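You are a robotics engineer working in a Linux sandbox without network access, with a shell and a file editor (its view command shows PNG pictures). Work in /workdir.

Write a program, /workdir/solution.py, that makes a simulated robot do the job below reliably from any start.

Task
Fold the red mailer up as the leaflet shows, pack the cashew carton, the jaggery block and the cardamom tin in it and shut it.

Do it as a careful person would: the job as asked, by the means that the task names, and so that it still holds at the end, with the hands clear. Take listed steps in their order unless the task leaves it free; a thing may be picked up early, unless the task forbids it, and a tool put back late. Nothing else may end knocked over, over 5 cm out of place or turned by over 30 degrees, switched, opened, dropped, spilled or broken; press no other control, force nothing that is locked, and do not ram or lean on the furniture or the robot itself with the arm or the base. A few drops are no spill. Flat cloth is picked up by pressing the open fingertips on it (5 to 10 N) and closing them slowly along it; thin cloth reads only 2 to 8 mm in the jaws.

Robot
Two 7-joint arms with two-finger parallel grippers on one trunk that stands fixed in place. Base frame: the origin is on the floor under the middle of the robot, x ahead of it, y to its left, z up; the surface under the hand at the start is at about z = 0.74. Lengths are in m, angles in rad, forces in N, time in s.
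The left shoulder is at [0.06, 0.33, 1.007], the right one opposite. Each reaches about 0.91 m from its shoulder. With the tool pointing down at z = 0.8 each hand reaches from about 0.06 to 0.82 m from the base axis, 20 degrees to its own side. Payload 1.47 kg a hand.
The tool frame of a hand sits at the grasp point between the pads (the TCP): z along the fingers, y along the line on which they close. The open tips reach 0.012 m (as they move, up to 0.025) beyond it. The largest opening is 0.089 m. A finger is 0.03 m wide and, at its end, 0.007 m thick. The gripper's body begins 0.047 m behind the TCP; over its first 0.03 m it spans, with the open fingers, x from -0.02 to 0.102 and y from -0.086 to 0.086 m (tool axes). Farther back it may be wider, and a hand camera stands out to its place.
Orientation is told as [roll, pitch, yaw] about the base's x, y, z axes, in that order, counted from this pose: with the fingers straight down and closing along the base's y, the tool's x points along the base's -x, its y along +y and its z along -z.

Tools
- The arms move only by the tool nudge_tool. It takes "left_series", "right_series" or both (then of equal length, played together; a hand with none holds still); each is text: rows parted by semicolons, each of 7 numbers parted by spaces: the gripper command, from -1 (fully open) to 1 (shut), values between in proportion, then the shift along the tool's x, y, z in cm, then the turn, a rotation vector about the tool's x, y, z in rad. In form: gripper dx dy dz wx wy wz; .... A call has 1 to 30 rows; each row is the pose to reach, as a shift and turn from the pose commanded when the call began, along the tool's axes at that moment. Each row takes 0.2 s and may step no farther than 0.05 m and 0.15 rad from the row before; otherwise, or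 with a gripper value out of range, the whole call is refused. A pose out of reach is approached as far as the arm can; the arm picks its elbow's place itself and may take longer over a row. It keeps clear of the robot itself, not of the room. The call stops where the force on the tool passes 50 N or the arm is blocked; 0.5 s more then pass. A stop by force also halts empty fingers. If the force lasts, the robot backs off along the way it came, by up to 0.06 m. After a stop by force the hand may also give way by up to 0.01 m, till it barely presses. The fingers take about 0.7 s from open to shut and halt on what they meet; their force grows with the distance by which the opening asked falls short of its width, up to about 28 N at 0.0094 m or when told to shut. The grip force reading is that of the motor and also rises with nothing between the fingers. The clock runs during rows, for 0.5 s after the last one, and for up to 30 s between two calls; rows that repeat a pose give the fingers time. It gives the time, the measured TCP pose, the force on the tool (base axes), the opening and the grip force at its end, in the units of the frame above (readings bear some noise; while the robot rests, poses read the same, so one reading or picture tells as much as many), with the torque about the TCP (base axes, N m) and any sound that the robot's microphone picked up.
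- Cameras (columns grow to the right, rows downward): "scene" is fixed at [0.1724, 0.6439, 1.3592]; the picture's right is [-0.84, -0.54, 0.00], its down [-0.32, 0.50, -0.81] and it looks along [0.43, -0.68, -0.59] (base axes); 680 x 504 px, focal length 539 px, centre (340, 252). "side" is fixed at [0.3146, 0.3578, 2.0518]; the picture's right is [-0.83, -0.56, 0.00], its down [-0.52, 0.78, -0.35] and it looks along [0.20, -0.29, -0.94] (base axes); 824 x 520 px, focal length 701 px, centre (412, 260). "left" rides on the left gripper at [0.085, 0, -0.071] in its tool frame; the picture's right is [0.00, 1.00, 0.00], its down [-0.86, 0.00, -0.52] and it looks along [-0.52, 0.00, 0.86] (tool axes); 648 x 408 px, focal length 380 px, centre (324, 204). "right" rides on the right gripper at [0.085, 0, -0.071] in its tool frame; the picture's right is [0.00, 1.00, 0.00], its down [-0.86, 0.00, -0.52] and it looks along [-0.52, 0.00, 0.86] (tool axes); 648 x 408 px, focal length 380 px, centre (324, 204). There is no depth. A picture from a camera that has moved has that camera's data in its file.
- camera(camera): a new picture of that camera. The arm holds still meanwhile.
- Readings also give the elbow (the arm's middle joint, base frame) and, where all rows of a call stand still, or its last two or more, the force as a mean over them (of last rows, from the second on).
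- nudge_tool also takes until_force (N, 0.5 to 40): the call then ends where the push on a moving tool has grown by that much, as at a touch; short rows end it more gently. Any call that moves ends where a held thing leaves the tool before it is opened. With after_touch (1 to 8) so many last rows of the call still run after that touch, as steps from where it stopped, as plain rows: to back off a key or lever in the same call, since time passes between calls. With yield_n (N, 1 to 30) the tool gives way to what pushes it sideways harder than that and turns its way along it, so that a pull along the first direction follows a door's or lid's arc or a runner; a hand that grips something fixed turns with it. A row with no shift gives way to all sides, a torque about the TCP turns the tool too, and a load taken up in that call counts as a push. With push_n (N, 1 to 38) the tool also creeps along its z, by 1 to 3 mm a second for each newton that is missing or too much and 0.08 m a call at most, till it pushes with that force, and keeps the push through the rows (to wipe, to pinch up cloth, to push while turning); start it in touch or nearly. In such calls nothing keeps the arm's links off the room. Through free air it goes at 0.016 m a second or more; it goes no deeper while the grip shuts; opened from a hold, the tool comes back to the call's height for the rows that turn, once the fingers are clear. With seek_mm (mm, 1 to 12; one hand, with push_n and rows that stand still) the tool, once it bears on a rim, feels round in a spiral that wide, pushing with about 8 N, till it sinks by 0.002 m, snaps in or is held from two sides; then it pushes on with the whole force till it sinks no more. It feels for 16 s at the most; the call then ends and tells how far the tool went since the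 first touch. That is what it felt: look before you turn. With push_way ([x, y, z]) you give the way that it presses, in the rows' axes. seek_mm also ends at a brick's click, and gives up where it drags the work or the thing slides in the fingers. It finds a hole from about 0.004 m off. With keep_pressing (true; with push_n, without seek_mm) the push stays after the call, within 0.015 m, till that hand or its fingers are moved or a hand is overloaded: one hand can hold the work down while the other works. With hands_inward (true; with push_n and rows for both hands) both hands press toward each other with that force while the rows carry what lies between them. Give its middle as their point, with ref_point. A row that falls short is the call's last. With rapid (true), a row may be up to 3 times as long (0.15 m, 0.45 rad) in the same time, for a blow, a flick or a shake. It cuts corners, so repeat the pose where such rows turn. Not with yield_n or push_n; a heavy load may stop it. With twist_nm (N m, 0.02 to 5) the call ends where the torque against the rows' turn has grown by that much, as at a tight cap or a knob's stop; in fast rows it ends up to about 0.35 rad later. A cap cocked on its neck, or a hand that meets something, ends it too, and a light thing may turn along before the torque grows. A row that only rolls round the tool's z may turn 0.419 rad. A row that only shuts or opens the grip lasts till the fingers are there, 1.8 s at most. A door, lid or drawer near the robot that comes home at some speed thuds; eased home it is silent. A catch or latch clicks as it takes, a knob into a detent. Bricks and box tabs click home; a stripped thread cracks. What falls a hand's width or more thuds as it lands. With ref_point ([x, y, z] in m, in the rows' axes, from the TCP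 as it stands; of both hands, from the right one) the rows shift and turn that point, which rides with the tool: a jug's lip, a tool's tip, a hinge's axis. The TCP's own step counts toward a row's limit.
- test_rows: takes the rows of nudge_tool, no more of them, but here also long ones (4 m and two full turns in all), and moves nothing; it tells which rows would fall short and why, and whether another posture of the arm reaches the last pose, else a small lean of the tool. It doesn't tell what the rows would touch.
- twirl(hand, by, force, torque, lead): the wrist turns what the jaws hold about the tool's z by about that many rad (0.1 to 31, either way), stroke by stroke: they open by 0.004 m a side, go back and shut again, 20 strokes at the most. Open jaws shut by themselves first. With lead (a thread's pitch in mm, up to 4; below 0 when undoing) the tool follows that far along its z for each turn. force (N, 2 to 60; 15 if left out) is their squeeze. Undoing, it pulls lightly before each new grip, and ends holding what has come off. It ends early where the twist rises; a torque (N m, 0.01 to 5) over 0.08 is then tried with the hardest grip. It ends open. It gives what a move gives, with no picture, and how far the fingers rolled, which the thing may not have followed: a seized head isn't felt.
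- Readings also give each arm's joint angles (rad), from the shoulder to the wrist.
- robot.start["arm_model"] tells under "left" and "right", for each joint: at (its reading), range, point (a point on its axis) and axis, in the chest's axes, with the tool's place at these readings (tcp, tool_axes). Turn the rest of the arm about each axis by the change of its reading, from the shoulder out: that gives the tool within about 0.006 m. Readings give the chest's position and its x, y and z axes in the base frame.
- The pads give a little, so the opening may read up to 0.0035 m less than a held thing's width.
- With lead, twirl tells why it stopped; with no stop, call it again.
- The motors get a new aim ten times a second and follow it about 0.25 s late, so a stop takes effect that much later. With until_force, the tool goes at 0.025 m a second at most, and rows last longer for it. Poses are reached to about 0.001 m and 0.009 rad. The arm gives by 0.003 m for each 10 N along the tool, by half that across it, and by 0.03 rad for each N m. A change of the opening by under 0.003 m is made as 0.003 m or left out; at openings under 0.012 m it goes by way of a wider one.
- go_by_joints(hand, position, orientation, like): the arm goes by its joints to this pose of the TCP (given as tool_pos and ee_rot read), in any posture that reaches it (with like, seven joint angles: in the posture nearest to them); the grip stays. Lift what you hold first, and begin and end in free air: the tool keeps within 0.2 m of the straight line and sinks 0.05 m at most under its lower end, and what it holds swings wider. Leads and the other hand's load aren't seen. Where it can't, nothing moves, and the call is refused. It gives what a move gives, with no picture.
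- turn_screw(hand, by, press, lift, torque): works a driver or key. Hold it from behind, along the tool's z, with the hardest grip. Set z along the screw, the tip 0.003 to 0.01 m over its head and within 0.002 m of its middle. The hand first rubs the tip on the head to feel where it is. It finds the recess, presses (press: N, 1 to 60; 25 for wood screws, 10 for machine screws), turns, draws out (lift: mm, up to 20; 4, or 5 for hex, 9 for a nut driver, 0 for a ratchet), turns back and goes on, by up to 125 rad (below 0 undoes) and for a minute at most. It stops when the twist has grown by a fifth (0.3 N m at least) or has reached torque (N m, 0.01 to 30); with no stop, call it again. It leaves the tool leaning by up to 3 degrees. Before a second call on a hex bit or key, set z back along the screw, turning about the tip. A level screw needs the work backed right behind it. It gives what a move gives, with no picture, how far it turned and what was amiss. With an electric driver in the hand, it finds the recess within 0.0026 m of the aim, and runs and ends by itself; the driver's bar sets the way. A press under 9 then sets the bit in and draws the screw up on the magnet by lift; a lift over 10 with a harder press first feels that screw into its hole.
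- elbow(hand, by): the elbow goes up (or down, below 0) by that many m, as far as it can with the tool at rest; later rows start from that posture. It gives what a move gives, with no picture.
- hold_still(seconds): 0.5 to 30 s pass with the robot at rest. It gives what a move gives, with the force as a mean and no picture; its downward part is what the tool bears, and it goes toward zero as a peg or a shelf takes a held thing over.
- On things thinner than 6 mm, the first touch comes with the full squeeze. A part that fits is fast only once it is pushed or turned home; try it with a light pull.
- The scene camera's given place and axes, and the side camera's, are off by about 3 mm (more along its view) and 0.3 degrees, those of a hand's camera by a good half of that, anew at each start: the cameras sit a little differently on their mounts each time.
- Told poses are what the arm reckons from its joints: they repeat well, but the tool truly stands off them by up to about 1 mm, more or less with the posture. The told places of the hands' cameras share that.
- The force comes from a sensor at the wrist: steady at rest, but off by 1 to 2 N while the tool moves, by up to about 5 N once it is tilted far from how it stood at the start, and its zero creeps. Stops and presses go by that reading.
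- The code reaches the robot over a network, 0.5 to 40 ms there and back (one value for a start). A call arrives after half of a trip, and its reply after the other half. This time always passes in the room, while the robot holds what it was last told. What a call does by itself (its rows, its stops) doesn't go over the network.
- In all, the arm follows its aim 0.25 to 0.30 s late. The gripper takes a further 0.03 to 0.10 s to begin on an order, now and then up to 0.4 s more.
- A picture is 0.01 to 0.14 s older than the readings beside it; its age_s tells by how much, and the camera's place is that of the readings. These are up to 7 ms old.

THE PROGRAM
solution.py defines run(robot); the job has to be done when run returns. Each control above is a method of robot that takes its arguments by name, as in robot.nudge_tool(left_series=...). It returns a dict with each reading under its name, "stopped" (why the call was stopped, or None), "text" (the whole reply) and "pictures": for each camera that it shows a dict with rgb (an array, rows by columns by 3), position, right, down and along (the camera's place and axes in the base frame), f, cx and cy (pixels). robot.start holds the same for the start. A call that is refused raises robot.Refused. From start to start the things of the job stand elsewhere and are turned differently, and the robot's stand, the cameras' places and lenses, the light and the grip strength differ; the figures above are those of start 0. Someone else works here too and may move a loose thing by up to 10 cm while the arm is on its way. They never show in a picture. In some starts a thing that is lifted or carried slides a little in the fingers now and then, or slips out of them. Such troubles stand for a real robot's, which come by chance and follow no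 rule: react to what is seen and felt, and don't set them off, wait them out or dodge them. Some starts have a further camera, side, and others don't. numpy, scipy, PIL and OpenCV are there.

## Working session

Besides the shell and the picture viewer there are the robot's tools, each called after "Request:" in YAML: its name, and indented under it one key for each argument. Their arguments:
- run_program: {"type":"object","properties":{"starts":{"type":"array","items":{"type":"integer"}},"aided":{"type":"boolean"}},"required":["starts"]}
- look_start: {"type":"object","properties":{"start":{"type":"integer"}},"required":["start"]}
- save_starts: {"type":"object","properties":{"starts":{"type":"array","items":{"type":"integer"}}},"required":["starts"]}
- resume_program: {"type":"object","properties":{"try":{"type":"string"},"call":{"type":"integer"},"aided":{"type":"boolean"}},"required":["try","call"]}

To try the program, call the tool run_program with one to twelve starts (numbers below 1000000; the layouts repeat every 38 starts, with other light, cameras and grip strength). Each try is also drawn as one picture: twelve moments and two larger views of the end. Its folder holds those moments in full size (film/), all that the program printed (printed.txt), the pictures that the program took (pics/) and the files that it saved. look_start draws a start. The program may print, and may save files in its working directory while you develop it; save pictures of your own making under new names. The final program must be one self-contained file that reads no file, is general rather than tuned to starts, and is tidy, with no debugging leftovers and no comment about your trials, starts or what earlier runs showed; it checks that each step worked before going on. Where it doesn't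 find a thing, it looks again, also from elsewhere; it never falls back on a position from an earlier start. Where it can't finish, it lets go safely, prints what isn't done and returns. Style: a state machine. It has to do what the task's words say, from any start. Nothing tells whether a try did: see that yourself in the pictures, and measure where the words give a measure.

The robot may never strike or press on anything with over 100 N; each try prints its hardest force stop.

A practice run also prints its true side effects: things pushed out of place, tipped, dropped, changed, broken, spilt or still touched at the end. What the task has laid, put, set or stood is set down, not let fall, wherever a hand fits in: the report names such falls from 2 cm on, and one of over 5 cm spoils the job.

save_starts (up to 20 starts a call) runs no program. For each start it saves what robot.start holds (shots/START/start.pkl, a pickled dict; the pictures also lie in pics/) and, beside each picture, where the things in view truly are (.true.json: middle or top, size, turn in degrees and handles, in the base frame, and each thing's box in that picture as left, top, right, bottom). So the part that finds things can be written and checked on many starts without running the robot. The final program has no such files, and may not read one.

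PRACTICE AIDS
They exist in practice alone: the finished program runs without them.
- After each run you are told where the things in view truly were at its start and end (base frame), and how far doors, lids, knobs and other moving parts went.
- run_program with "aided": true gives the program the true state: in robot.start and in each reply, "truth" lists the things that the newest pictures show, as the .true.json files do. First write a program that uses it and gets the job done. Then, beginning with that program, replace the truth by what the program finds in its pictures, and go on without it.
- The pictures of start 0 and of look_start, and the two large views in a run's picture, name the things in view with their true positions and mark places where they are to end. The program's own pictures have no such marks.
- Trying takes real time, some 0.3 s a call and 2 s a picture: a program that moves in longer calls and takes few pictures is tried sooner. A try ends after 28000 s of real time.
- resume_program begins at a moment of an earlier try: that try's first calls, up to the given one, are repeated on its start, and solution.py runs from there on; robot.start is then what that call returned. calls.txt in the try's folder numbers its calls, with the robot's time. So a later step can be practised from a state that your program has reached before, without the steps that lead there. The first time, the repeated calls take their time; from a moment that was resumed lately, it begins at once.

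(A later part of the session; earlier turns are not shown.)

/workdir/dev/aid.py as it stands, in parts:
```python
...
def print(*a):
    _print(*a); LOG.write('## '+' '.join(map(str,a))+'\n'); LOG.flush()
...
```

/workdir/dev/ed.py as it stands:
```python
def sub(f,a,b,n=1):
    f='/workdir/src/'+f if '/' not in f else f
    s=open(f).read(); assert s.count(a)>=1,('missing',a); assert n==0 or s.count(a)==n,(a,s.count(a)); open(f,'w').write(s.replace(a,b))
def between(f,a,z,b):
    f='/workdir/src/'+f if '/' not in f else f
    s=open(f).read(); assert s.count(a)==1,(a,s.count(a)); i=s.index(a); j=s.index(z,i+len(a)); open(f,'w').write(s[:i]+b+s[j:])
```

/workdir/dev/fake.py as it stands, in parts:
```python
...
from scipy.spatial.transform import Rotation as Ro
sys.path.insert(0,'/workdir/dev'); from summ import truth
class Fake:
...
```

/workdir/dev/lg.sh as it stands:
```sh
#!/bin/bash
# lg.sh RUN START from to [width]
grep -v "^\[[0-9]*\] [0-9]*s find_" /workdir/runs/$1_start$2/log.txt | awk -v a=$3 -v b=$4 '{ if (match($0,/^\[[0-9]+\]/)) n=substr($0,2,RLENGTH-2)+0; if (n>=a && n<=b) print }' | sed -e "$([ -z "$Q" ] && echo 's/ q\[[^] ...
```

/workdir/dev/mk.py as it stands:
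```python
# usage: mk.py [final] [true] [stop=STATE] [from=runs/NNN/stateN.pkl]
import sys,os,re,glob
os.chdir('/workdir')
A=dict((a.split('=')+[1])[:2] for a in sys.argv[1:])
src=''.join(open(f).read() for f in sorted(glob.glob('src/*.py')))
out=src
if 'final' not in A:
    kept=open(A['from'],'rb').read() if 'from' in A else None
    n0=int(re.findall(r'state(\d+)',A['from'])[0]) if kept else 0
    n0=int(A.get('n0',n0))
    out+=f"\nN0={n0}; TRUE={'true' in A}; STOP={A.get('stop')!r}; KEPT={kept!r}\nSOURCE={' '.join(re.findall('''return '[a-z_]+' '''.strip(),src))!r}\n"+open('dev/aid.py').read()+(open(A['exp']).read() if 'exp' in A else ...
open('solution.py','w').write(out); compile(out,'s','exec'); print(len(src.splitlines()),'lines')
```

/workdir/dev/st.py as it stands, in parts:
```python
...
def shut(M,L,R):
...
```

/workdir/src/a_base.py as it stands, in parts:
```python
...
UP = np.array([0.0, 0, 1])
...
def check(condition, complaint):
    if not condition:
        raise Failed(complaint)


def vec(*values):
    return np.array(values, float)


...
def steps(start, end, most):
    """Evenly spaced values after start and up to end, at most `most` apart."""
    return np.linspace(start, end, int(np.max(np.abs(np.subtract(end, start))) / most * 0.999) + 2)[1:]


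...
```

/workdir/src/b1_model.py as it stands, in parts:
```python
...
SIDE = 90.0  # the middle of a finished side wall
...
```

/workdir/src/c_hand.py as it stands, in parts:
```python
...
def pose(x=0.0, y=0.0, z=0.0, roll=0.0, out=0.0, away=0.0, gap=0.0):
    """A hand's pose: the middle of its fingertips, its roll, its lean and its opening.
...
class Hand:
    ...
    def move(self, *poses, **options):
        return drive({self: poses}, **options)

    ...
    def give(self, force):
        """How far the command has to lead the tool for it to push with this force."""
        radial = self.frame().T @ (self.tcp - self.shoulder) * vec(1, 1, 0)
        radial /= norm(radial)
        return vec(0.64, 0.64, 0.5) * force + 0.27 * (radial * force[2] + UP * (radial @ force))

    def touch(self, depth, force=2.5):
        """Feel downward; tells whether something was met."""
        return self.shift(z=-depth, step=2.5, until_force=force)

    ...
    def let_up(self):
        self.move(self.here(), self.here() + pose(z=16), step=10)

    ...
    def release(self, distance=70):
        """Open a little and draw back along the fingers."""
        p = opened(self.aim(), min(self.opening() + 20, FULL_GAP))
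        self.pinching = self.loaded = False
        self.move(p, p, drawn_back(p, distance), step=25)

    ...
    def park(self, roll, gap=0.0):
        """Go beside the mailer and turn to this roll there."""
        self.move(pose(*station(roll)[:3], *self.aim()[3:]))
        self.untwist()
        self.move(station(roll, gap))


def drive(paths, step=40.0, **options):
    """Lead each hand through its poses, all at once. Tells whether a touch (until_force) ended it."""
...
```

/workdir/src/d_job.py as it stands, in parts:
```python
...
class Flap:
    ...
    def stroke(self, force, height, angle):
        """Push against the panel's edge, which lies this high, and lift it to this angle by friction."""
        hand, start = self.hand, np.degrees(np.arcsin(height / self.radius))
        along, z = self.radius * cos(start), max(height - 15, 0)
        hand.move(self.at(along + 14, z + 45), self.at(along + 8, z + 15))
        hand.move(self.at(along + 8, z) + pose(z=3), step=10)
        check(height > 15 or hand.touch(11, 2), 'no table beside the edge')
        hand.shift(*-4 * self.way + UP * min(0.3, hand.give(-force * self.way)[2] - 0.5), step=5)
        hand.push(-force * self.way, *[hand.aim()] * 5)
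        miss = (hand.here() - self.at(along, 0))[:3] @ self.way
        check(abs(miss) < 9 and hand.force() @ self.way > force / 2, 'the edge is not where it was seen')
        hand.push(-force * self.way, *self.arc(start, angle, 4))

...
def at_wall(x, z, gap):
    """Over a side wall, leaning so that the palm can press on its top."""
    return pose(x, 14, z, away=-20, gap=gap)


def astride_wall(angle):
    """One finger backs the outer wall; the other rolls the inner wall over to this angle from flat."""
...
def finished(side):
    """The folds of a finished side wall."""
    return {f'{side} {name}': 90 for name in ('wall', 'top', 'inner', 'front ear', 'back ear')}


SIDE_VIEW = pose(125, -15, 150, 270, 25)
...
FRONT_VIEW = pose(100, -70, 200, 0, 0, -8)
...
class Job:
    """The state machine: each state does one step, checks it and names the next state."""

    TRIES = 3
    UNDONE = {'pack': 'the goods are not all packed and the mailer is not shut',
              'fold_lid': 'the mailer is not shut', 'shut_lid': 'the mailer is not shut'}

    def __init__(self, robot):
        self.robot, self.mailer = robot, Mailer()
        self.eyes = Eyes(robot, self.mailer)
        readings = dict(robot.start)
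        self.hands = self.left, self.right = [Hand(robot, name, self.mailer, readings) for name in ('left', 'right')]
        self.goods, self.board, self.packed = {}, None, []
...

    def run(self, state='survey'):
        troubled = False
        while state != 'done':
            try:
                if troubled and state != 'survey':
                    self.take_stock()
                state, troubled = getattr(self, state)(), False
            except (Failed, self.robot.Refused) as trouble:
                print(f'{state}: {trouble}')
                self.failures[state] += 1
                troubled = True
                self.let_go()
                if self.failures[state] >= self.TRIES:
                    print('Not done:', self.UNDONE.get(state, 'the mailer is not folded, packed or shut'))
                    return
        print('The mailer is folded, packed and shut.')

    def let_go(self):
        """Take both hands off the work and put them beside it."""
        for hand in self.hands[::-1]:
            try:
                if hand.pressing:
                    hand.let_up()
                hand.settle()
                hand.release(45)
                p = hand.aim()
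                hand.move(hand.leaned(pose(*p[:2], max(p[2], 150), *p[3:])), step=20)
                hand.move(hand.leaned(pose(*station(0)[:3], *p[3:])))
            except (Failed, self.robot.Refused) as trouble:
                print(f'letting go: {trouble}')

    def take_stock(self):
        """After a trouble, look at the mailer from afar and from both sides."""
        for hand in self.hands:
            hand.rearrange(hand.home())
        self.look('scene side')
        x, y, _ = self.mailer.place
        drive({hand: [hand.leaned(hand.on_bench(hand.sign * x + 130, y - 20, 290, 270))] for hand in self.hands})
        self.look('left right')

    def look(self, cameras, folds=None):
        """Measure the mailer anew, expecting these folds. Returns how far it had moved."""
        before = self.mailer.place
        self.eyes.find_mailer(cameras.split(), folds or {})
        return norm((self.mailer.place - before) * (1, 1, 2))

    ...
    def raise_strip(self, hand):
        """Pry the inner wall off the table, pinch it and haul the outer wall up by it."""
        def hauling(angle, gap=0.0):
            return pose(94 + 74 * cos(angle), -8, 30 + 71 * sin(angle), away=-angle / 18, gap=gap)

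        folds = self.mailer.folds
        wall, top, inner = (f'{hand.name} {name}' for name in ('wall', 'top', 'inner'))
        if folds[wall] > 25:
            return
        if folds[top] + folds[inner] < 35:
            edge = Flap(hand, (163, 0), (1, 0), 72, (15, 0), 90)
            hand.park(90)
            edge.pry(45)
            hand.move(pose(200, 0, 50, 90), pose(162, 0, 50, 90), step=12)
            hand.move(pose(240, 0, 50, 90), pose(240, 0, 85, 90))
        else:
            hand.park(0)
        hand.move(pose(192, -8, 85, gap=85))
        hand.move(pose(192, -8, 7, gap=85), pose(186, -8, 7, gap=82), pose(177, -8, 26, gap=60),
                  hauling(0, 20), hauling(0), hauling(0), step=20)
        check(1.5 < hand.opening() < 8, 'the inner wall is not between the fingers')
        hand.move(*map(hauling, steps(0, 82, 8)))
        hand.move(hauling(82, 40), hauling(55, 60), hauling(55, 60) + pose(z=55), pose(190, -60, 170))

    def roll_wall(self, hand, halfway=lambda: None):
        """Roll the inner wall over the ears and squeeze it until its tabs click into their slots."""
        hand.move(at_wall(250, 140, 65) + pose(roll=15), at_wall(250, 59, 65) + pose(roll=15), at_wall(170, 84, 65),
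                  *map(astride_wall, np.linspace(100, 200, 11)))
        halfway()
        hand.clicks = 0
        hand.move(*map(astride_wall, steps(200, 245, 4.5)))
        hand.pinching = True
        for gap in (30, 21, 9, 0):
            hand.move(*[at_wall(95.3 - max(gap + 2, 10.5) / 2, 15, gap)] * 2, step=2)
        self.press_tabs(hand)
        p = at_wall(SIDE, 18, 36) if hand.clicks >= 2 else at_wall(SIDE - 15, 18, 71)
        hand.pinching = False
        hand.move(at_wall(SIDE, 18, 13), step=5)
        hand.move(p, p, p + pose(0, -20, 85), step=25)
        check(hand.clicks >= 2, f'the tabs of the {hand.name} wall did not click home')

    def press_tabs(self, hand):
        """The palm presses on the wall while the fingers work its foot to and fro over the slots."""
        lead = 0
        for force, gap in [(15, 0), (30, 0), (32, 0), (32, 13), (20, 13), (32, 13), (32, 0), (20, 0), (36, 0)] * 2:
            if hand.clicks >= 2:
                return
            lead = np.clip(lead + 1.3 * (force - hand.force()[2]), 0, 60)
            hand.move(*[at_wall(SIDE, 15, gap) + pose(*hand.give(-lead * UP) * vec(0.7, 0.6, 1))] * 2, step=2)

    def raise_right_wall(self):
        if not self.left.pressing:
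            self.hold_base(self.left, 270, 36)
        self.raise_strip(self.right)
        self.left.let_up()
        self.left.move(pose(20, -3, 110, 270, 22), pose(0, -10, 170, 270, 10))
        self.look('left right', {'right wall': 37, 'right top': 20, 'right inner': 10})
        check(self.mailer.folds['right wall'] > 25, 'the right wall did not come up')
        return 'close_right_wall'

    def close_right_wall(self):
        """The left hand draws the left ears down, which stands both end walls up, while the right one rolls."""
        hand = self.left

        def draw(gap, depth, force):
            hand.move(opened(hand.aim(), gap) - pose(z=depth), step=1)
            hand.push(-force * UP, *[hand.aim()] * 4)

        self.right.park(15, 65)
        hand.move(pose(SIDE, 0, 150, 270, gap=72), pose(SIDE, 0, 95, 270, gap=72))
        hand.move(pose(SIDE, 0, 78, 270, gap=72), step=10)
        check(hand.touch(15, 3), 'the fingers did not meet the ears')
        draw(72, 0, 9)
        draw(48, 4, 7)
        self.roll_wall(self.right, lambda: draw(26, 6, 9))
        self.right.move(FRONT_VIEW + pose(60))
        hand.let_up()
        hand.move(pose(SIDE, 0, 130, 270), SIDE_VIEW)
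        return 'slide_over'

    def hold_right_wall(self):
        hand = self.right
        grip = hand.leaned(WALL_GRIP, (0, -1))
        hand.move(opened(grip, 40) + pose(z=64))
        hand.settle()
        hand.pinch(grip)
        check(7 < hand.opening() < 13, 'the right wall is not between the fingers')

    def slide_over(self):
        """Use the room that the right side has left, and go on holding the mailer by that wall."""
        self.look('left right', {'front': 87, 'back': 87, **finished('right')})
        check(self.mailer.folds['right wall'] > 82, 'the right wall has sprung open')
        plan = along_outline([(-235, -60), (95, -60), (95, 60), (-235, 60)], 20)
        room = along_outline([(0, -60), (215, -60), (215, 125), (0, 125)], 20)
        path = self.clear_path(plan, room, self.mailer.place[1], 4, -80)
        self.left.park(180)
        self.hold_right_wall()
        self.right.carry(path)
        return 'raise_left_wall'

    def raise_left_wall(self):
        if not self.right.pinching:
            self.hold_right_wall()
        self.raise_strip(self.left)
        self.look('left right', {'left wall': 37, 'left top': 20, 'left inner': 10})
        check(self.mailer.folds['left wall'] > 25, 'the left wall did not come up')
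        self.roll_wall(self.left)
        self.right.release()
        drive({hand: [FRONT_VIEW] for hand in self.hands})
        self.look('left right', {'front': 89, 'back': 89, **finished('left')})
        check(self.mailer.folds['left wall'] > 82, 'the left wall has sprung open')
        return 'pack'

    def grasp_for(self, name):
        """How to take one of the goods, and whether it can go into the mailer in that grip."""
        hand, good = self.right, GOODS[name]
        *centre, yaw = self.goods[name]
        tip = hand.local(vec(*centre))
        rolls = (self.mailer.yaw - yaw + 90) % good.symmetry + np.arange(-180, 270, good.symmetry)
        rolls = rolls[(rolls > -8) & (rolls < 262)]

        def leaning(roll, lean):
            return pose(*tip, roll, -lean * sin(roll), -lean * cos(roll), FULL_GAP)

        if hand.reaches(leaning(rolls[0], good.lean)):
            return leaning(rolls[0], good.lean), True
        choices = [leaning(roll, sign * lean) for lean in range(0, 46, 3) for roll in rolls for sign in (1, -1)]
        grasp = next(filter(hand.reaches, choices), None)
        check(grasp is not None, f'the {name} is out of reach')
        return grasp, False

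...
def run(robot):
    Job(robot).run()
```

```bash
cd /workdir && cat dev/aid.py dev/x2.py
```

```text
# ======== development only
import pickle, sys
np.set_printoptions(precision=2,suppress=True,linewidth=200)
TN={'front':'front wall','back':'back wall','lid':'lid','tuck':'tuck flap'}
SH={'front':'F','back':'B','lid':'L','tuck':'K'}
for sd in ('left','right'):
    for a,b,c in (('front ear','front ear','fe'),('back ear','back ear','be'),('wall','outer wall','O'),('top','wall top','T'),('inner','inner wall','I'),('wing','lid wing','W')):
        TN[f'{sd} {a}']=f'{sd} {b}'; SH[f'{sd} {a}']=sd[0]+c
LOG=open('log.txt','w')
class Spy:
    def __init__(s,robot):
        s.r=robot; s.start=dict(robot.start); s.Refused=robot.Refused; s.n=N0; s.T={}; s.now=robot.start.get('time_s') or 0; s.note(robot.start); s.job=None; s.said={}; s.A={}; s.P=None
        if 'left_tool_pos' not in s.start: s.start.update(s.hold_still(seconds=0.5))
    def note(s,rep):
        s.now=rep.get('time_s') or s.now
        for x in rep.get('truth') or []: s.T[x['name']]=dict(x,t=s.n)
    def __getattr__(s,k):
        f=getattr(s.r,k)
        def g(**kw):
            s.n+=1; rep=f(**kw); s.note(rep)
            if s.job is None: return rep
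            fr=sys._getframe(1); where=[]
            while fr:
                if fr.f_code.co_name not in ('run','move','drive','<module>','shift','<lambda>','g') and fr.f_code.co_filename==g.__code__.co_filename: where.append(f'{fr.f_code.co_name}')
                fr=fr.f_back
            o=f'[{s.n}] {s.now:.0f}s '+'<'.join(where[:2])+' '
            p=s.place(); s.P=s.P if p is None else p; s.A.update(s.angles())
            if k=='camera':
                pic=dict(rep['pictures'][kw['camera']]); del pic['rgb']
                pickle.dump(dict(pic=pic,cam=kw['camera'],place=s.P,folds=dict(s.A),T=dict(s.T),where=where,belief=(s.job.mailer.place,dict(s.job.mailer.folds)),look=getattr(s,'look_id',None) if 'look_id' in s.__dict__ else None),open(f'cam{s.n:04d}.pkl','wb')); o+=kw['camera']+' '
            else:
                s.job.left.readings.update(rep)
                for h in s.job.hands:
                    if h.name+'_series' in kw or kw.get('hand')==h.name:
                        g0=h.gap; h.gap=h.opening(); q=h.here(); h.gap=g0
                        o+=f"{h.name[0]}{np.round(q[:3],1)}{np.round(q[3:6]).astype(int)} F{np.round(h.force(),1)} w{h.opening():.1f} q{np.round(h.readings[h.name+'_joint angles'],1)} "
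                extra=[l for l in rep['text'].split('\n') if not l.startswith(('left_','right_','left joints allow','right joints allow','time_s','chest','stops so far'))]
                o+=' '.join('TOUCH' if 'as much as was asked' in e else 'LEFTTOOL' if 'left the tool' in e else '!!'+e[:200] for e in extra)+' '
            if p is not None:
                d=turned(z=s.job.mailer.yaw).T@(p-s.job.mailer.place); o+=f"m{np.round(d).astype(int)} "
                if s.fresh('red mailer') and s.T['red mailer']['tilt']: o+=f"tilt{s.T['red mailer']['tilt']} "
            for n in GOODS:
                if s.fresh(n) and s.P is not None:
                    q=turned(z=s.P[2]).T@(to_bench(s.T[n]['centre'])-vec(*s.P[:2],0))
                    if norm(q[:2])<110 and q[2]<60 and norm(q-s.said.get(n,0))>1.5: o+=f"{n[:3]}{np.round(q).astype(int)}{(s.T[n]['yaw']+135-s.P[2])%90-45:.0f} "; s.said[n]=q
            for n,a in s.A.items():
                if abs(a-s.said.get(n,0))>=2.5: o+=f"{SH[n]}={a:.0f} "; s.said[n]=a
            LOG.write(' '.join(o.split()).replace('[ ','[').replace(' ]',']')+'\n'); LOG.flush()
            return rep
        return g
    def fresh(s,n): return n in s.T and s.T[n]['t']>=s.n
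    def place(s):
        T=s.T
        L={'red mailer right outer wall':(93.3,0),'red mailer left outer wall':(-93.3,0),'red mailer front wall':(0,-59),'red mailer back wall':(0,59),'red mailer':(0,0)}
        ns=[n for n in L if s.fresh(n)]
        if len(ns)<2: return None
        A=np.array([L[n] for n in ns]); B=np.array([to_bench(T[n].get('pivot',T[n]['centre']))[:2] for n in ns])
        A0=A-A.mean(0);B0=B-B.mean(0)
        yaw=np.degrees(np.arctan2((A0[:,0]*B0[:,1]-A0[:,1]*B0[:,0]).sum(),(A0*B0).sum()))
        return vec(*(B.mean(0)-turned(z=yaw)[:2,:2]@A.mean(0)),yaw)
    def angles(s):
        A={n:s.T['red mailer '+t]['now'] for n,t in TN.items() if s.fresh('red mailer '+t)}
        if s.P is None: return A
        def loc(n): return turned(z=s.P[2]).T@(to_bench(s.T['red mailer '+TN[n]]['pivot'])-vec(*s.P[:2],0))
        for n,kids,ax,sg,h in (('back',('lid','left back ear','right back ear'),1,1,59),('front',('left front ear','right front ear'),1,-1,59),('left wall',('left top',),0,-1,93.3),('right wall',('right top',),0,1,93.3)):
            for k in kids:
                if n not in A and k in A: q=loc(k); A[n]=np.degrees(np.arctan2(q[2]-1.4,sg*q[ax]-h))
        return A
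_print=print
def print(*a):
    _print(*a); LOG.write('## '+' '.join(map(str,a))+'\n'); LOG.flush()
class TrueEyes:
    def __init__(s,robot,mailer): s.robot,s.mailer=robot,mailer
    def find_mailer(s,cameras,folds):
        s.robot.look_id=(s.robot.n,list(cameras),dict(folds))
        for c in cameras+['scene']*('scene' not in cameras):
            if c!='side' or c in s.robot.start['pictures']: s.robot.camera(camera=c)
        s.mailer.place=s.robot.P; s.mailer.folds.update(folds); s.mailer.folds.update(s.robot.angles())
    def find_blank(s): s.find_mailer(['left','right','scene']+['side']*('side' in s.robot.start['pictures']),{})
    def true(s,n): t=s.robot.T[n]; return vec(*to_bench(t['centre']),t['yaw']+90)
    def find_goods(s):
        b=s.true('goods board' if 'goods board' in s.robot.T else 'cashew carton')
        return {n:s.true(n) for n in GOODS},placed([(-60,-145),(60,-145),(60,145),(-60,145)],b[[0,1,3]]).astype(np.float32)
    def find_good(s,n,near): s.robot.look_id=(s.robot.n,n); s.robot.camera(camera='right'); return s.true(n)
def run(robot):
    global Eyes
    if TRUE: Eyes=TrueEyes
    spy=Spy(robot); job=Job(spy); spy.job=job
    def wrap(name):
        f=getattr(job,name)
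        def g():
            print(f'>> {name} [{spy.n}] {spy.now:.0f}s')
            keep={h.name:{k:v for k,v in vars(h).items() if k not in('robot','mailer','readings')} for h in job.hands}
            keep.update(state=name,mailer=vars(job.mailer),job={k:v for k,v in vars(job).items() if k not in ('robot','mailer','eyes','hands','left','right') and not callable(v)},eyes={k:v for k,v in vars(job.eyes).items() if k not in('robot','mailer') and not callable(v)},A=spy.A)
            pickle.dump(keep,open(f'state{spy.n}.pkl','wb'))
            if name==STOP: return 'done'
            return f()
        setattr(job,name,g)
    for name in re.findall(r"return '(\w+)'",SOURCE)+['survey']:
        if name!='done' and name not in vars(job): wrap(name)
    state='survey'
    if KEPT:
        keep=pickle.loads(KEPT); state=keep['state']; vars(job.mailer).update(keep['mailer']); vars(job).update(keep['job']); vars(job.eyes).update(keep['eyes']); spy.A=keep['A']; spy.said=dict(spy.A)
        for h in job.hands: vars(h).update(keep[h.name])
    job.run(state)
    print('end',' '.join(f'{SH[n]}={a:.0f}' for n,a in spy.A.items()))

def close_right_wall(self):
    hand=self.right; spy=hand.robot; hand.gap=0; hand.settle()
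    def say(t):
        A=spy.A; O,T,I=A['right wall'],A['right top'],A['right inner']
        x=93.3+68*cos(O)+6.8*cos(O+T); z=1.35+68*sin(O)+6.8*sin(O+T)
        print(f"{t}: O{O:.1f} T{T:.1f} I{I:.1f} top {x:.1f},{z:.1f} foot {x+66.9*cos(O+T+I):.1f},{z+66.9*sin(O+T+I):.1f} w{hand.opening():.1f} p{np.round(hand.here()[:3],1)} F{np.round(hand.force())} c{hand.clicks} FB {A['front']:.0f} {A['back']:.0f}")
    hand.move(pose(90,-8,14,away=-5,gap=0)); say('squeeze')
    hand.move(pose(86, -8, 14, away=-5, gap=24), pose(86, 14, 22, away=-20, gap=24),*[pose(89.5, 14, 20, away=-20, gap=13)] * 2); say('13')
    for force in range(8, 49, 8):
        lead = hand.give(vec(1, 0, -force)) * vec(0.7, 0.6, 1)
        hand.move(pose(90, 14, 15, away=-20, gap=13) + pose(*lead), step=2); say(force)
        if hand.clicks >= 2 or hand.force()[2] > 33: break
    for g in (8,13,0):
        hand.move(*[opened(hand.aim(),g)]*2); say(f'gap{g}')
    return 'done'
Job.close_right_wall=close_right_wall
```

```bash
cd /workdir && ls runs | tail -20; ls runs/048_start4 | grep state; grep -n "== \|click" runs/048_start4/log.txt | cut -c1-200 | head -40
```

```text
040_start36
041_start36
042_start36
043_start10
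043_start23
043_start34
043_start4
044_start10
044_start23
044_start34
044_start4
045_start23
045_start4
046_start23
046_start34
047_start34
048_start23
048_start34
048_start4
048_start9
state0.pkl
state108.pkl
state127.pkl
state148.pkl
state200.pkl
state229.pkl
state34.pkl
state40.pkl
state6.pkl
state87.pkl
194:## close_right_wall: the tabs of the right wall did not click home
```

```bash
cd /workdir && dev/lg.sh 048 4 148 200 200; echo; dev/lg.sh 048 34 148 215 200 | grep -i "press_tabs\|##\|roll_wall" | head -50
```

```text
[149] 278s park<close_right_wall r[224.9 -39. 149.5][-1 0 0] F[-0.2 -0.3 -0.2] w0.0
[150] 279s park<close_right_wall r[223.9 -39.5 149.9][15 0 0] F[-0.4 -0.1 -0.1] w65.2
[151] 280s close_right_wall l[90.1 0.1 94.6][270 0 0] F[-0.1 -0.7 0.2] w72.1
[152] 281s close_right_wall l[90.5 -0.4 77.2][270 0 0] F[-0.6 -0.5 -0.1] w72.1
[153] 283s touch<close_right_wall l[90.4 0.7 69.8][270 0 0] F[-0.4 -0.8 1.] w72.1 TOUCH
[154] 284s draw<close_right_wall l[89.9 -0.1 69.9][270 0 0] F[-0.6 -0.3 0.3] w72.1
[155] 285s push<draw l[89.8 1. 66.9][270 0 0] F[-0.9 -0.3 5.6] w73.2 F=79 B=76
[156] 301s draw<close_right_wall l[90.1 1.6 61.5][270 0 -1] F[0. -0.8 5.1] w47.2 F=87 B=85
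[157] 302s push<draw l[90.1 1.2 61.3][270 0 -1] F[-0.9 -0.8 6.4] w47.2
[158] 308s roll_wall<close_right_wall r[78. 14.2 62.4][0 0 -20] F[0.5 0.1 1.6] w69.2 m[0 1 0] rO=90 rT=11 rbe=90 rI=100
[159] 329s draw<roll_wall l[90.4 2.9 56.7][270 0 -1] F[-0.6 -1.2 8.6] w26.8 F=92 B=89
[160] 331s push<draw l[90.4 2.6 56.7][270 0 -1] F[-1. -1.3 8.5] w26.8
[161] 333s roll_wall<close_right_wall r[77.2 13.7 19.1][0 0 -20] F[-3.9 1.1 0.5] w39.6 rI=140
[162] 335s roll_wall<close_right_wall r[77.6 13.7 18.4][0 -1 -20] F[-2.5 -0.7 5.7] w34.8
[163] 337s roll_wall<close_right_wall r[83.3 13.8 17.8][0 0 -20] F[0.4 -2.2 6.3] w23.6 rfe=90 rT=32 rI=132
[164] 338s roll_wall<close_right_wall r[88.3 13.8 16.9][0 0 -20] F[-1.5 -0.7 3.9] w14.0 rT=48 rI=127
[165] 340s roll_wall<close_right_wall r[90.3 14. 16.2][0 0 -20] F[0.7 -1.8 4.5] w9.2 rT=57 rI=122
[166] 341s press_tabs<roll_wall r[90.3 14. 16.1][0 0 -20] F[2.7 -2.9 12.9] w9.2
[167] 343s press_tabs<roll_wall r[90.3 14.1 15.9][0 0 -20] F[1.4 -0.5 24.5] w9.2
[168] 344s press_tabs<roll_wall r[90.2 14.1 15.8][0 0 -20] F[0.2 0.6 30.] w9.2 rT=60
[169] 345s press_tabs<roll_wall r[89.1 12.6 12.9][0 1 -19] F[-0.9 1.3 27.3] w13.2 rT=69 rI=108
[170] 347s press_tabs<roll_wall r[89.3 12.6 13.][0 1 -19] F[-0.8 0.4 22.7] w13.6
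[171] 348s press_tabs<roll_wall r[89.1 12.8 13.][0 2 -19] F[-0.8 1.6 29.8] w13.2
[172] 349s press_tabs<roll_wall r[89.8 12.7 12.8][0 1 -19] F[-2.2 1.7 30.1] w10.8
[173] 351s press_tabs<roll_wall r[90.6 12.7 13.1][0 0 -19] F[0.2 0.6 25.4] w9.6 rI=110
[174] 352s press_tabs<roll_wall r[90.7 12.7 13.1][0 0 -19] F[-1.1 2.2 32.8] w9.6
[175] 354s press_tabs<roll_wall r[90.7 12.7 13.2][0 0 -19] F[0.2 -0. 19.4] w9.6
[176] 356s press_tabs<roll_wall r[90.7 12.7 13.2][0 0 -19] F[0.1 0.5 27.4] w9.6
[177] 357s press_tabs<roll_wall r[90.7 12.7 13.2][0 0 -19] F[-0.4 0.8 30.9] w9.6
[178] 359s press_tabs<roll_wall r[89.7 12.6 13.3][0 2 -19] F[2. -0.3 30.9] w13.2
[179] 361s press_tabs<roll_wall r[89.9 12.7 13.5][0 1 -19] F[3.6 -1.4 24.3] w13.2
[180] 362s press_tabs<roll_wall r[89.5 12.6 13.3][0 2 -19] F[2. -0.5 29.3] w13.2
[181] 363s press_tabs<roll_wall r[90.4 12.7 13.3][0 1 -19] F[1.8 -0.2 31.8] w10.4
[182] 365s press_tabs<roll_wall r[90.9 12.5 13.3][0 0 -19] F[0.7 0.7 22.4] w9.6
[183] 366s press_tabs<roll_wall r[90.9 12.5 13.3][0 1 -19] F[0.7 0.5 32.8] w9.6
[184] 369s roll_wall<close_right_wall r[89.6 13.8 16.3][0 0 -20] F[-1.2 -0.7 -0.2] w13.2 rT=62 rI=114
[185] 371s roll_wall<close_right_wall r[74.5 -6.4 101.6][0 0 -20] F[0.1 -0.3 -0.2] w70.8 m[-1 1 0] rO=51 rT=39 rbe=86 rI=78
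## close_right_wall: the tabs of the right wall did not click home
[186] 372s release<let_go r[74.5 -21.8 144.2][0 0 -20] F[-0.3 0.1 0.1] w88.8 m[-1 1 0] L=-5
[187] 373s let_go r[74.4 -21.8 150.4][0 0 -20] F[-0.4 -0.3 -0.2] w88.8 m[-1 1 0]
[188] 374s let_go r[225.2 -40.5 150.3][0 0 -20] F[-0.5 -0.3 0.] w88.8 m[-1 1 0]
[189] 376s let_up<let_go l[89.2 1.8 69.1][270 0 -1] F[-1. -1. -0.2] w26.0 m[-1 1 0] F=80 B=80 L=-1
[190] 377s release<let_go l[89.3 1. 113.5][270 0 -1] F[-1.1 -0.9 -0.4] w46.0 m[-1 1 0]
[191] 378s let_go l[89.6 0.9 149.9][270 0 -1] F[-1. -0.8 -0.4] w46.0 m[-1 1 0]
[192] 379s let_go l[225.5 -39.6 149.8][270 0 -1] F[-0.9 -0.9 0.1] w46.0 m[-1 1 0] rfe=88
[193] 381s rearrange<take_stock l[18.5 -130.4 269.5][179 0 0] F[-0.7 -0.6 -0.1] w46.0 m[-1 1 0]
[194] 384s rearrange<take_stock r[561.4 -134.6 269.4][180 0 0] F[-0.9 -0.1 0.] w88.8 m[-1 1 0]
[197] 388s take_stock l[130.8 -18.2 290.7][270 0 0] F[-0.5 -0.8 -0.4] w0.0 r[130. -20.4 289.8][271 1 -1] F[0.2 0.1 0.4] w0.0
## >> close_right_wall [200] 388s

[158] 289s roll_wall<close_right_wall r[79. 12.7 63.2][0 0 -20] F[0.4 1. 1.3] w69.5 rO=81 rT=9 rI=107
[159] 301s draw<roll_wall l[89.8 2.8 58.8][270 0 -1] F[-0.2 -1.1 8.9] w24.8 B=89 rbe=89
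[161] 305s roll_wall<close_right_wall r[78.3 12. 20.1][0 0 -20] F[-1.7 0.6 1.3] w39.3 rO=90 rI=141
[162] 306s roll_wall<close_right_wall r[78.4 12.2 18.6][0 -1 -20] F[-2.5 -0.7 7.2] w33.2 rT=16
[163] 308s roll_wall<close_right_wall r[83.9 12.3 18.3][0 0 -20] F[-0.9 -1.2 5.6] w23.6 m[1 0 0] rT=33 rI=131
[164] 310s roll_wall<close_right_wall r[89.4 12.2 17.2][0 0 -20] F[-1.4 -0.1 4.] w12.1 m[1 0 0] rT=53 rI=124
[165] 311s roll_wall<close_right_wall r[91.2 12.4 16.8][0 0 -20] F[1.5 -1.9 5.3] w9.2 m[1 0 0] rT=58
[166] 313s press_tabs<roll_wall r[91.1 12.5 16.7][0 0 -20] F[3.2 -1.7 14.5] w9.2 m[1 0 0] rI=120
[167] 315s press_tabs<roll_wall r[91.1 12.6 16.5][0 0 -20] F[4.3 -2.2 29.4] w9.2 m[1 0 0]
[168] 316s press_tabs<roll_wall r[91.1 12.5 16.5][0 0 -21] F[4.5 -1.2 31.8] w9.2 m[1 0 0] rT=61
[169] 318s press_tabs<roll_wall r[88.5 11.6 14.5][0 1 -20] F[2.2 -0.6 28.3] w13.9 m[1 0 0] rfe=90 rT=69 rI=106
[170] 319s press_tabs<roll_wall r[88.7 11.6 14.5][0 1 -20] F[1.6 -0.6 19.4] w13.9 m[1 0 0]
[171] 321s press_tabs<roll_wall r[88.6 11.6 14.4][0 1 -20] F[2.2 0.2 31.] w13.9 m[1 0 0]
[172] 322s press_tabs<roll_wall r[90.6 11.3 14.4][0 0 -20] F[3.8 -0.6 34.2] w10.4 m[1 0 0] rI=110
[173] 324s press_tabs<roll_wall r[91.3 11.3 14.2][0 0 -19] F[2.9 -1.8 20.] w9.2 m[1 0 0] rT=73
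[174] 326s press_tabs<roll_wall r[91.2 11.5 14.1][0 0 -20] F[2.2 0.2 33.4] w9.5 m[1 0 0] rT=75 rI=105
[175] 328s press_tabs<roll_wall r[91.2 11.5 13.8][0 0 -20] F[2.3 -1.1 16.8] w9.2 m[1 0 0] rT=78 rI=102
[176] 330s press_tabs<roll_wall r[91.2 11.6 13.7][0 0 -20] F[4.6 -2.3 29.5] w9.2 m[1 0 0]
[177] 331s press_tabs<roll_wall r[91.2 11.7 13.6][0 0 -20] F[3.1 -1.6 31.3] w9.5 !!heard: click, click m[1 0 0]
[178] 333s roll_wall<close_right_wall r[89.9 12.9 18.][0 0 -20] F[0.1 0.1 0.5] w12.8 m[1 0 0]
[179] 335s roll_wall<close_right_wall r[90.8 -8. 102.6][0 0 -20] F[0.3 0.5 0.] w36.0 m[1 0 0]
## >> slide_over [182] 339s
## >> raise_left_wall [190] 352s
[208] 387s roll_wall<raise_left_wall l[79.4 14.5 63.8][0 0 -20] F[1.4 0.6 0.9] w70.0 lbe=90 lO=90 lT=11 lI=100
[209] 390s roll_wall<raise_left_wall l[78.9 14.1 20.3][0 0 -20] F[-0.3 1.1 0.4] w39.6 lI=141
[210] 391s roll_wall<raise_left_wall l[79. 13.6 18.3][0 -1 -20] F[-2. -1. 6.5] w33.2 m[-1 0 0] lT=16
[211] 393s roll_wall<raise_left_wall l[83.8 14.2 18.][0 -1 -20] F[-0.8 -0.1 5.2] w23.6 m[-1 0 0] lT=31 lI=133
[212] 395s roll_wall<raise_left_wall l[89.5 14.5 17.][0 0 -20] F[-2.1 0. 4.2] w12.4 m[-1 0 -1] lT=52 lI=124
[213] 396s roll_wall<raise_left_wall l[90.8 14.1 16.4][0 0 -20] F[-0.1 0.4 2.9] w9.2 m[-1 0 0] lT=58
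[214] 398s press_tabs<roll_wall l[90.5 14.2 16.1][0 0 -20] F[2.3 -0.9 24.2] w9.2 lI=120
[215] 399s press_tabs<roll_wall l[90.1 14.5 15.8][0 0 -20] F[2.2 0.1 29.6] w9.2 lT=61
```

```bash
cd /workdir && for s in 34 23 4; do dev/lg.sh 048 $s 190 300 190 | grep "press_tabs" | head -9; echo; done
```

```text
[214] 398s press_tabs<roll_wall l[90.5 14.2 16.1][0 0 -20] F[2.3 -0.9 24.2] w9.2 lI=120
[215] 399s press_tabs<roll_wall l[90.1 14.5 15.8][0 0 -20] F[2.2 0.1 29.6] w9.2 lT=61
[216] 400s press_tabs<roll_wall l[90.1 14.3 15.1][0 0 -20] F[2.9 -0.8 32.1] w9.2 m[0 0 -1] lT=65 lI=115
[217] 401s press_tabs<roll_wall l[89. 13.8 13.4][0 1 -19] F[2.4 2. 29.7] w13.3 lT=70 lI=108
[218] 403s press_tabs<roll_wall l[89.6 14.2 14.1][0 0 -19] F[-0.7 2.3 14.] w13.6
[219] 405s press_tabs<roll_wall l[88.7 13.1 12.8][0 1 -18] F[3.3 1.2 41.5] w13.3 m[0 0 -1]
[220] 406s press_tabs<roll_wall l[89.9 13.1 13.][0 0 -18] F[0.3 3.8 23.] w9.5 lT=72
[221] 408s press_tabs<roll_wall l[90.2 13. 12.8][0 0 -19] F[-0.7 4.6 18.] w9.5 lT=76 lI=104
[222] 410s press_tabs<roll_wall l[90.4 14. 11.9][0 0 -19] F[0.5 1.2 -0.2] w9.2 !!heard: click, click !!stopped in row 8 (left hand): the force on the tool passed its limit at 54 N (the readi

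[217] 408s press_tabs<roll_wall l[89.8 14.6 16.7][0 0 -20] F[1.5 -1.7 19.8] w9.1
[218] 410s press_tabs<roll_wall l[89.7 14.8 16.4][0 0 -21] F[2.2 -0.3 31.1] w9.5 lT=61 lI=119
[219] 411s press_tabs<roll_wall l[89.4 14.8 16.2][0 0 -21] F[1. 0.2 32.4] w9.5
[220] 413s press_tabs<roll_wall l[88.5 13.2 13.9][0 1 -19] F[1.6 -1.3 30.9] w13.3 lT=70 lI=108
[221] 414s press_tabs<roll_wall l[89.2 13.4 14.5][0 0 -19] F[1.4 -0.3 16.4] w13.3
[222] 416s press_tabs<roll_wall l[88.4 13.3 13.9][0 1 -19] F[2.3 1.2 38.8] w13.3
[223] 417s press_tabs<roll_wall l[89.9 13.4 14.1][0 0 -19] F[0.5 0.8 29.7] w9.5
[224] 419s press_tabs<roll_wall l[90. 13.4 14.][0 0 -19] F[-0.1 0.7 11.7] w9.5 lT=75 lI=105
[225] 421s press_tabs<roll_wall l[90.1 13.2 13.5][0 0 -19] F[1.3 -0. 4.2] w9.1 !!heard: click, click !!stopped in row 10 (left hand): the force on the tool passed its limit at 53 N (the read
```

```bash
cd /workdir && cat > /tmp/e.py <<'EOF'
import sys; sys.path.insert(0,'/workdir/dev')
from ed import *
J='d_job.py'
sub(J,"""        check(height > 15 or hand.touch(11, 2), 'no table beside the edge')
""","""        if height <= 15:
            hand.touch(10, 2)
""")
between(J,"    def roll_wall(","    def raise_right_wall",'''    def roll_wall(self, hand, halfway=lambda: None):
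        """Roll the inner wall over the ears and squeeze it until its tabs click into their slots."""
        if self.mailer.folds[f'{hand.name} top'] + self.mailer.folds[f'{hand.name} inner'] < 90:
            hand.move(at_wall(250, 140, 65) + pose(roll=15), at_wall(250, 59, 65) + pose(roll=15), at_wall(170, 84, 65),
                      *map(astride_wall, np.linspace(100, 200, 11)))
        else:  # already creased: the outer finger pushes the wall up under the inner one
            hand.move(*[at_wall(x, z, 80) + pose(out=35) for x, z in ((140, 140), (140, 55), (68, 70))], astride_wall(205))
        halfway()
        hand.clicks = 0
        hand.move(*map(astride_wall, steps(200, 245, 4.5)))
        hand.pinching = True
        for gap in (30, 21, 9, 0):
            hand.move(*[at_wall(95.3 - max(gap + 2, 10.5) / 2, 15, gap)] * 2, step=2)
        self.press_tabs(hand)
        p = at_wall(SIDE, 18, 36) if hand.clicks >= 2 else at_wall(SIDE - 15, 18, 71)
        hand.pinching = False
        hand.move(at_wall(SIDE, 18, 13), step=5)
        hand.move(p, p, p + pose(0, -20, 85), step=25)
        check(hand.clicks >= 2, f'the tabs of the {hand.name} wall did not click home')

    def press_tabs(self, hand):
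        """The palm presses the wall down; each time it eases off, the fingers work the foot toward the slots."""
        stiffness = 1.2
        for force, gap in [(20, 0), (30, 0), (30, 13)] + [(32, 13), (30, 0), (8, 0), (32, 0), (8, 0), (32, 0)] * 4:
            if hand.clicks >= 2:
                return
            lead = force / stiffness
            hand.move(*[at_wall(SIDE, 15, gap) + pose(*hand.give(-lead * UP) * vec(0.7, 0.6, 1))] * 2, step=3)
            if force > 10:
                stiffness = max(hand.force()[2] / lead, 0.78 * stiffness, 0.5)

    def is_closed(self, side):
        return all(self.mailer.folds[name] > 75 for name in finished(side)) and self.mailer.folds[f'{side} wall'] > 82

''')
sub(J,"""        self.right.park(15, 65)
""","""        if self.is_closed('right'):
            return 'slide_over'
        self.right.park(15, 65)
""")
sub(J,"""        self.right.move(FRONT_VIEW + pose(60))
        hand.let_up()
        hand.move(pose(SIDE, 0, 130, 270), SIDE_VIEW)
        return 'slide_over'""","""        self.right.move(FRONT_VIEW + pose(60))
        hand.let_up()
        hand.move(pose(SIDE, 0, 130, 270))
        return 'slide_over'""")
sub(J,"""        self.look('left right', {'front': 87, 'back': 87, **finished('right')})
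        check(self.mailer.folds['right wall'] > 82, 'the right wall has sprung open')
""","""        drive({self.right: [FRONT_VIEW + pose(60)], self.left: [SIDE_VIEW]})
        self.look('left right', {'front': 87, 'back': 87, **finished('right')})
        if not self.is_closed('right'):
            return self.again('close_right_wall', 'the right wall has sprung open')
""")
between(J,"    def raise_left_wall(","    def grasp_for",'''    def raise_left_wall(self):
        if not self.is_closed('left'):
            if not self.right.pinching:
                self.left.park(180)
                self.hold_right_wall()
            self.raise_strip(self.left)
            self.look('left right')
            check(self.mailer.folds['left wall'] > 25, 'the left wall did not come up')
            self.roll_wall(self.left)
            self.right.release()
        drive({hand: [FRONT_VIEW] for hand in self.hands})
        self.look('left right', {'front': 89, 'back': 89, **finished('left')})
        check(self.is_closed('left'), 'the left wall has sprung open')
        return 'pack'

''')
sub(J,"""        if folds[wall] > 25:
            return
        if folds[top]""","""        if folds[wall] > 25:
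            hand.park(0)
            return
        if folds[top]""")
sub(J,"""pose(190, -60, 170))
""","""pose(190, -60, 170))
        folds.update({wall: 36, top: 2, inner: 43})
""")
sub(J,"""        self.look('left right', {'right wall': 37, 'right top': 20, 'right inner': 10})""","""        self.look('left right')""")
between(J,"    def run(self, state","    def let_go",'''    def run(self, state='survey'):
        troubled = False
        while state != 'done':
            try:
                if troubled and state != 'survey':
                    self.take_stock()
                state, troubled = getattr(self, state)(), False
            except (Failed, self.robot.Refused) as trouble:
                troubled = True
                self.again(state, trouble)
                self.let_go()
            if self.failures[state] >= self.TRIES.get(state, 3):
                print('Not done:', self.UNDONE.get(state, 'the mailer is not folded, packed or shut'))
                return
        print('The mailer is folded, packed and shut.')

    def again(self, state, complaint):
        print(f'{state}: {complaint}')
        self.failures[state] += 1
        return state

''')
sub(J,"    TRIES = 3\n","    TRIES = {'pack': 8}\n")
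EOF
python3 /tmp/e.py && python3 dev/mk.py true && python3 dev/fake.py 9 2>&1 | tail -3
```

```text
988 lines
9 >> survey [0] 0s >> raise_front [3] 0s >> square_up [23] 43s [-206.  394.  -15.]->[-180.  480.    0.] bulge 0 >> raise_back [29] 56s >> fold_left_ears [65] 134s >> fold_right_ears [82] 171s >> raise_right_wall [98] 210s >> close_right_wall [115] 242s >> slide_over [164] 325s [-180.  480.    0.]->[-130.  480.    4.] bulge 0 >> raise_left_wall [170] 336s >> pack [221] 432s >> pack [238] 463s >> pack [254] 484s >> pack [270] 506s >> fold_lid [270] 506s >> shut_lid [290] 556s The mailer is folded, packed and shut. end F=0 B=-0 L=-0 lbe=0 lO=-0 rfe=-0 rbe=0 rO=-0 rT=0 rI=0 4
```

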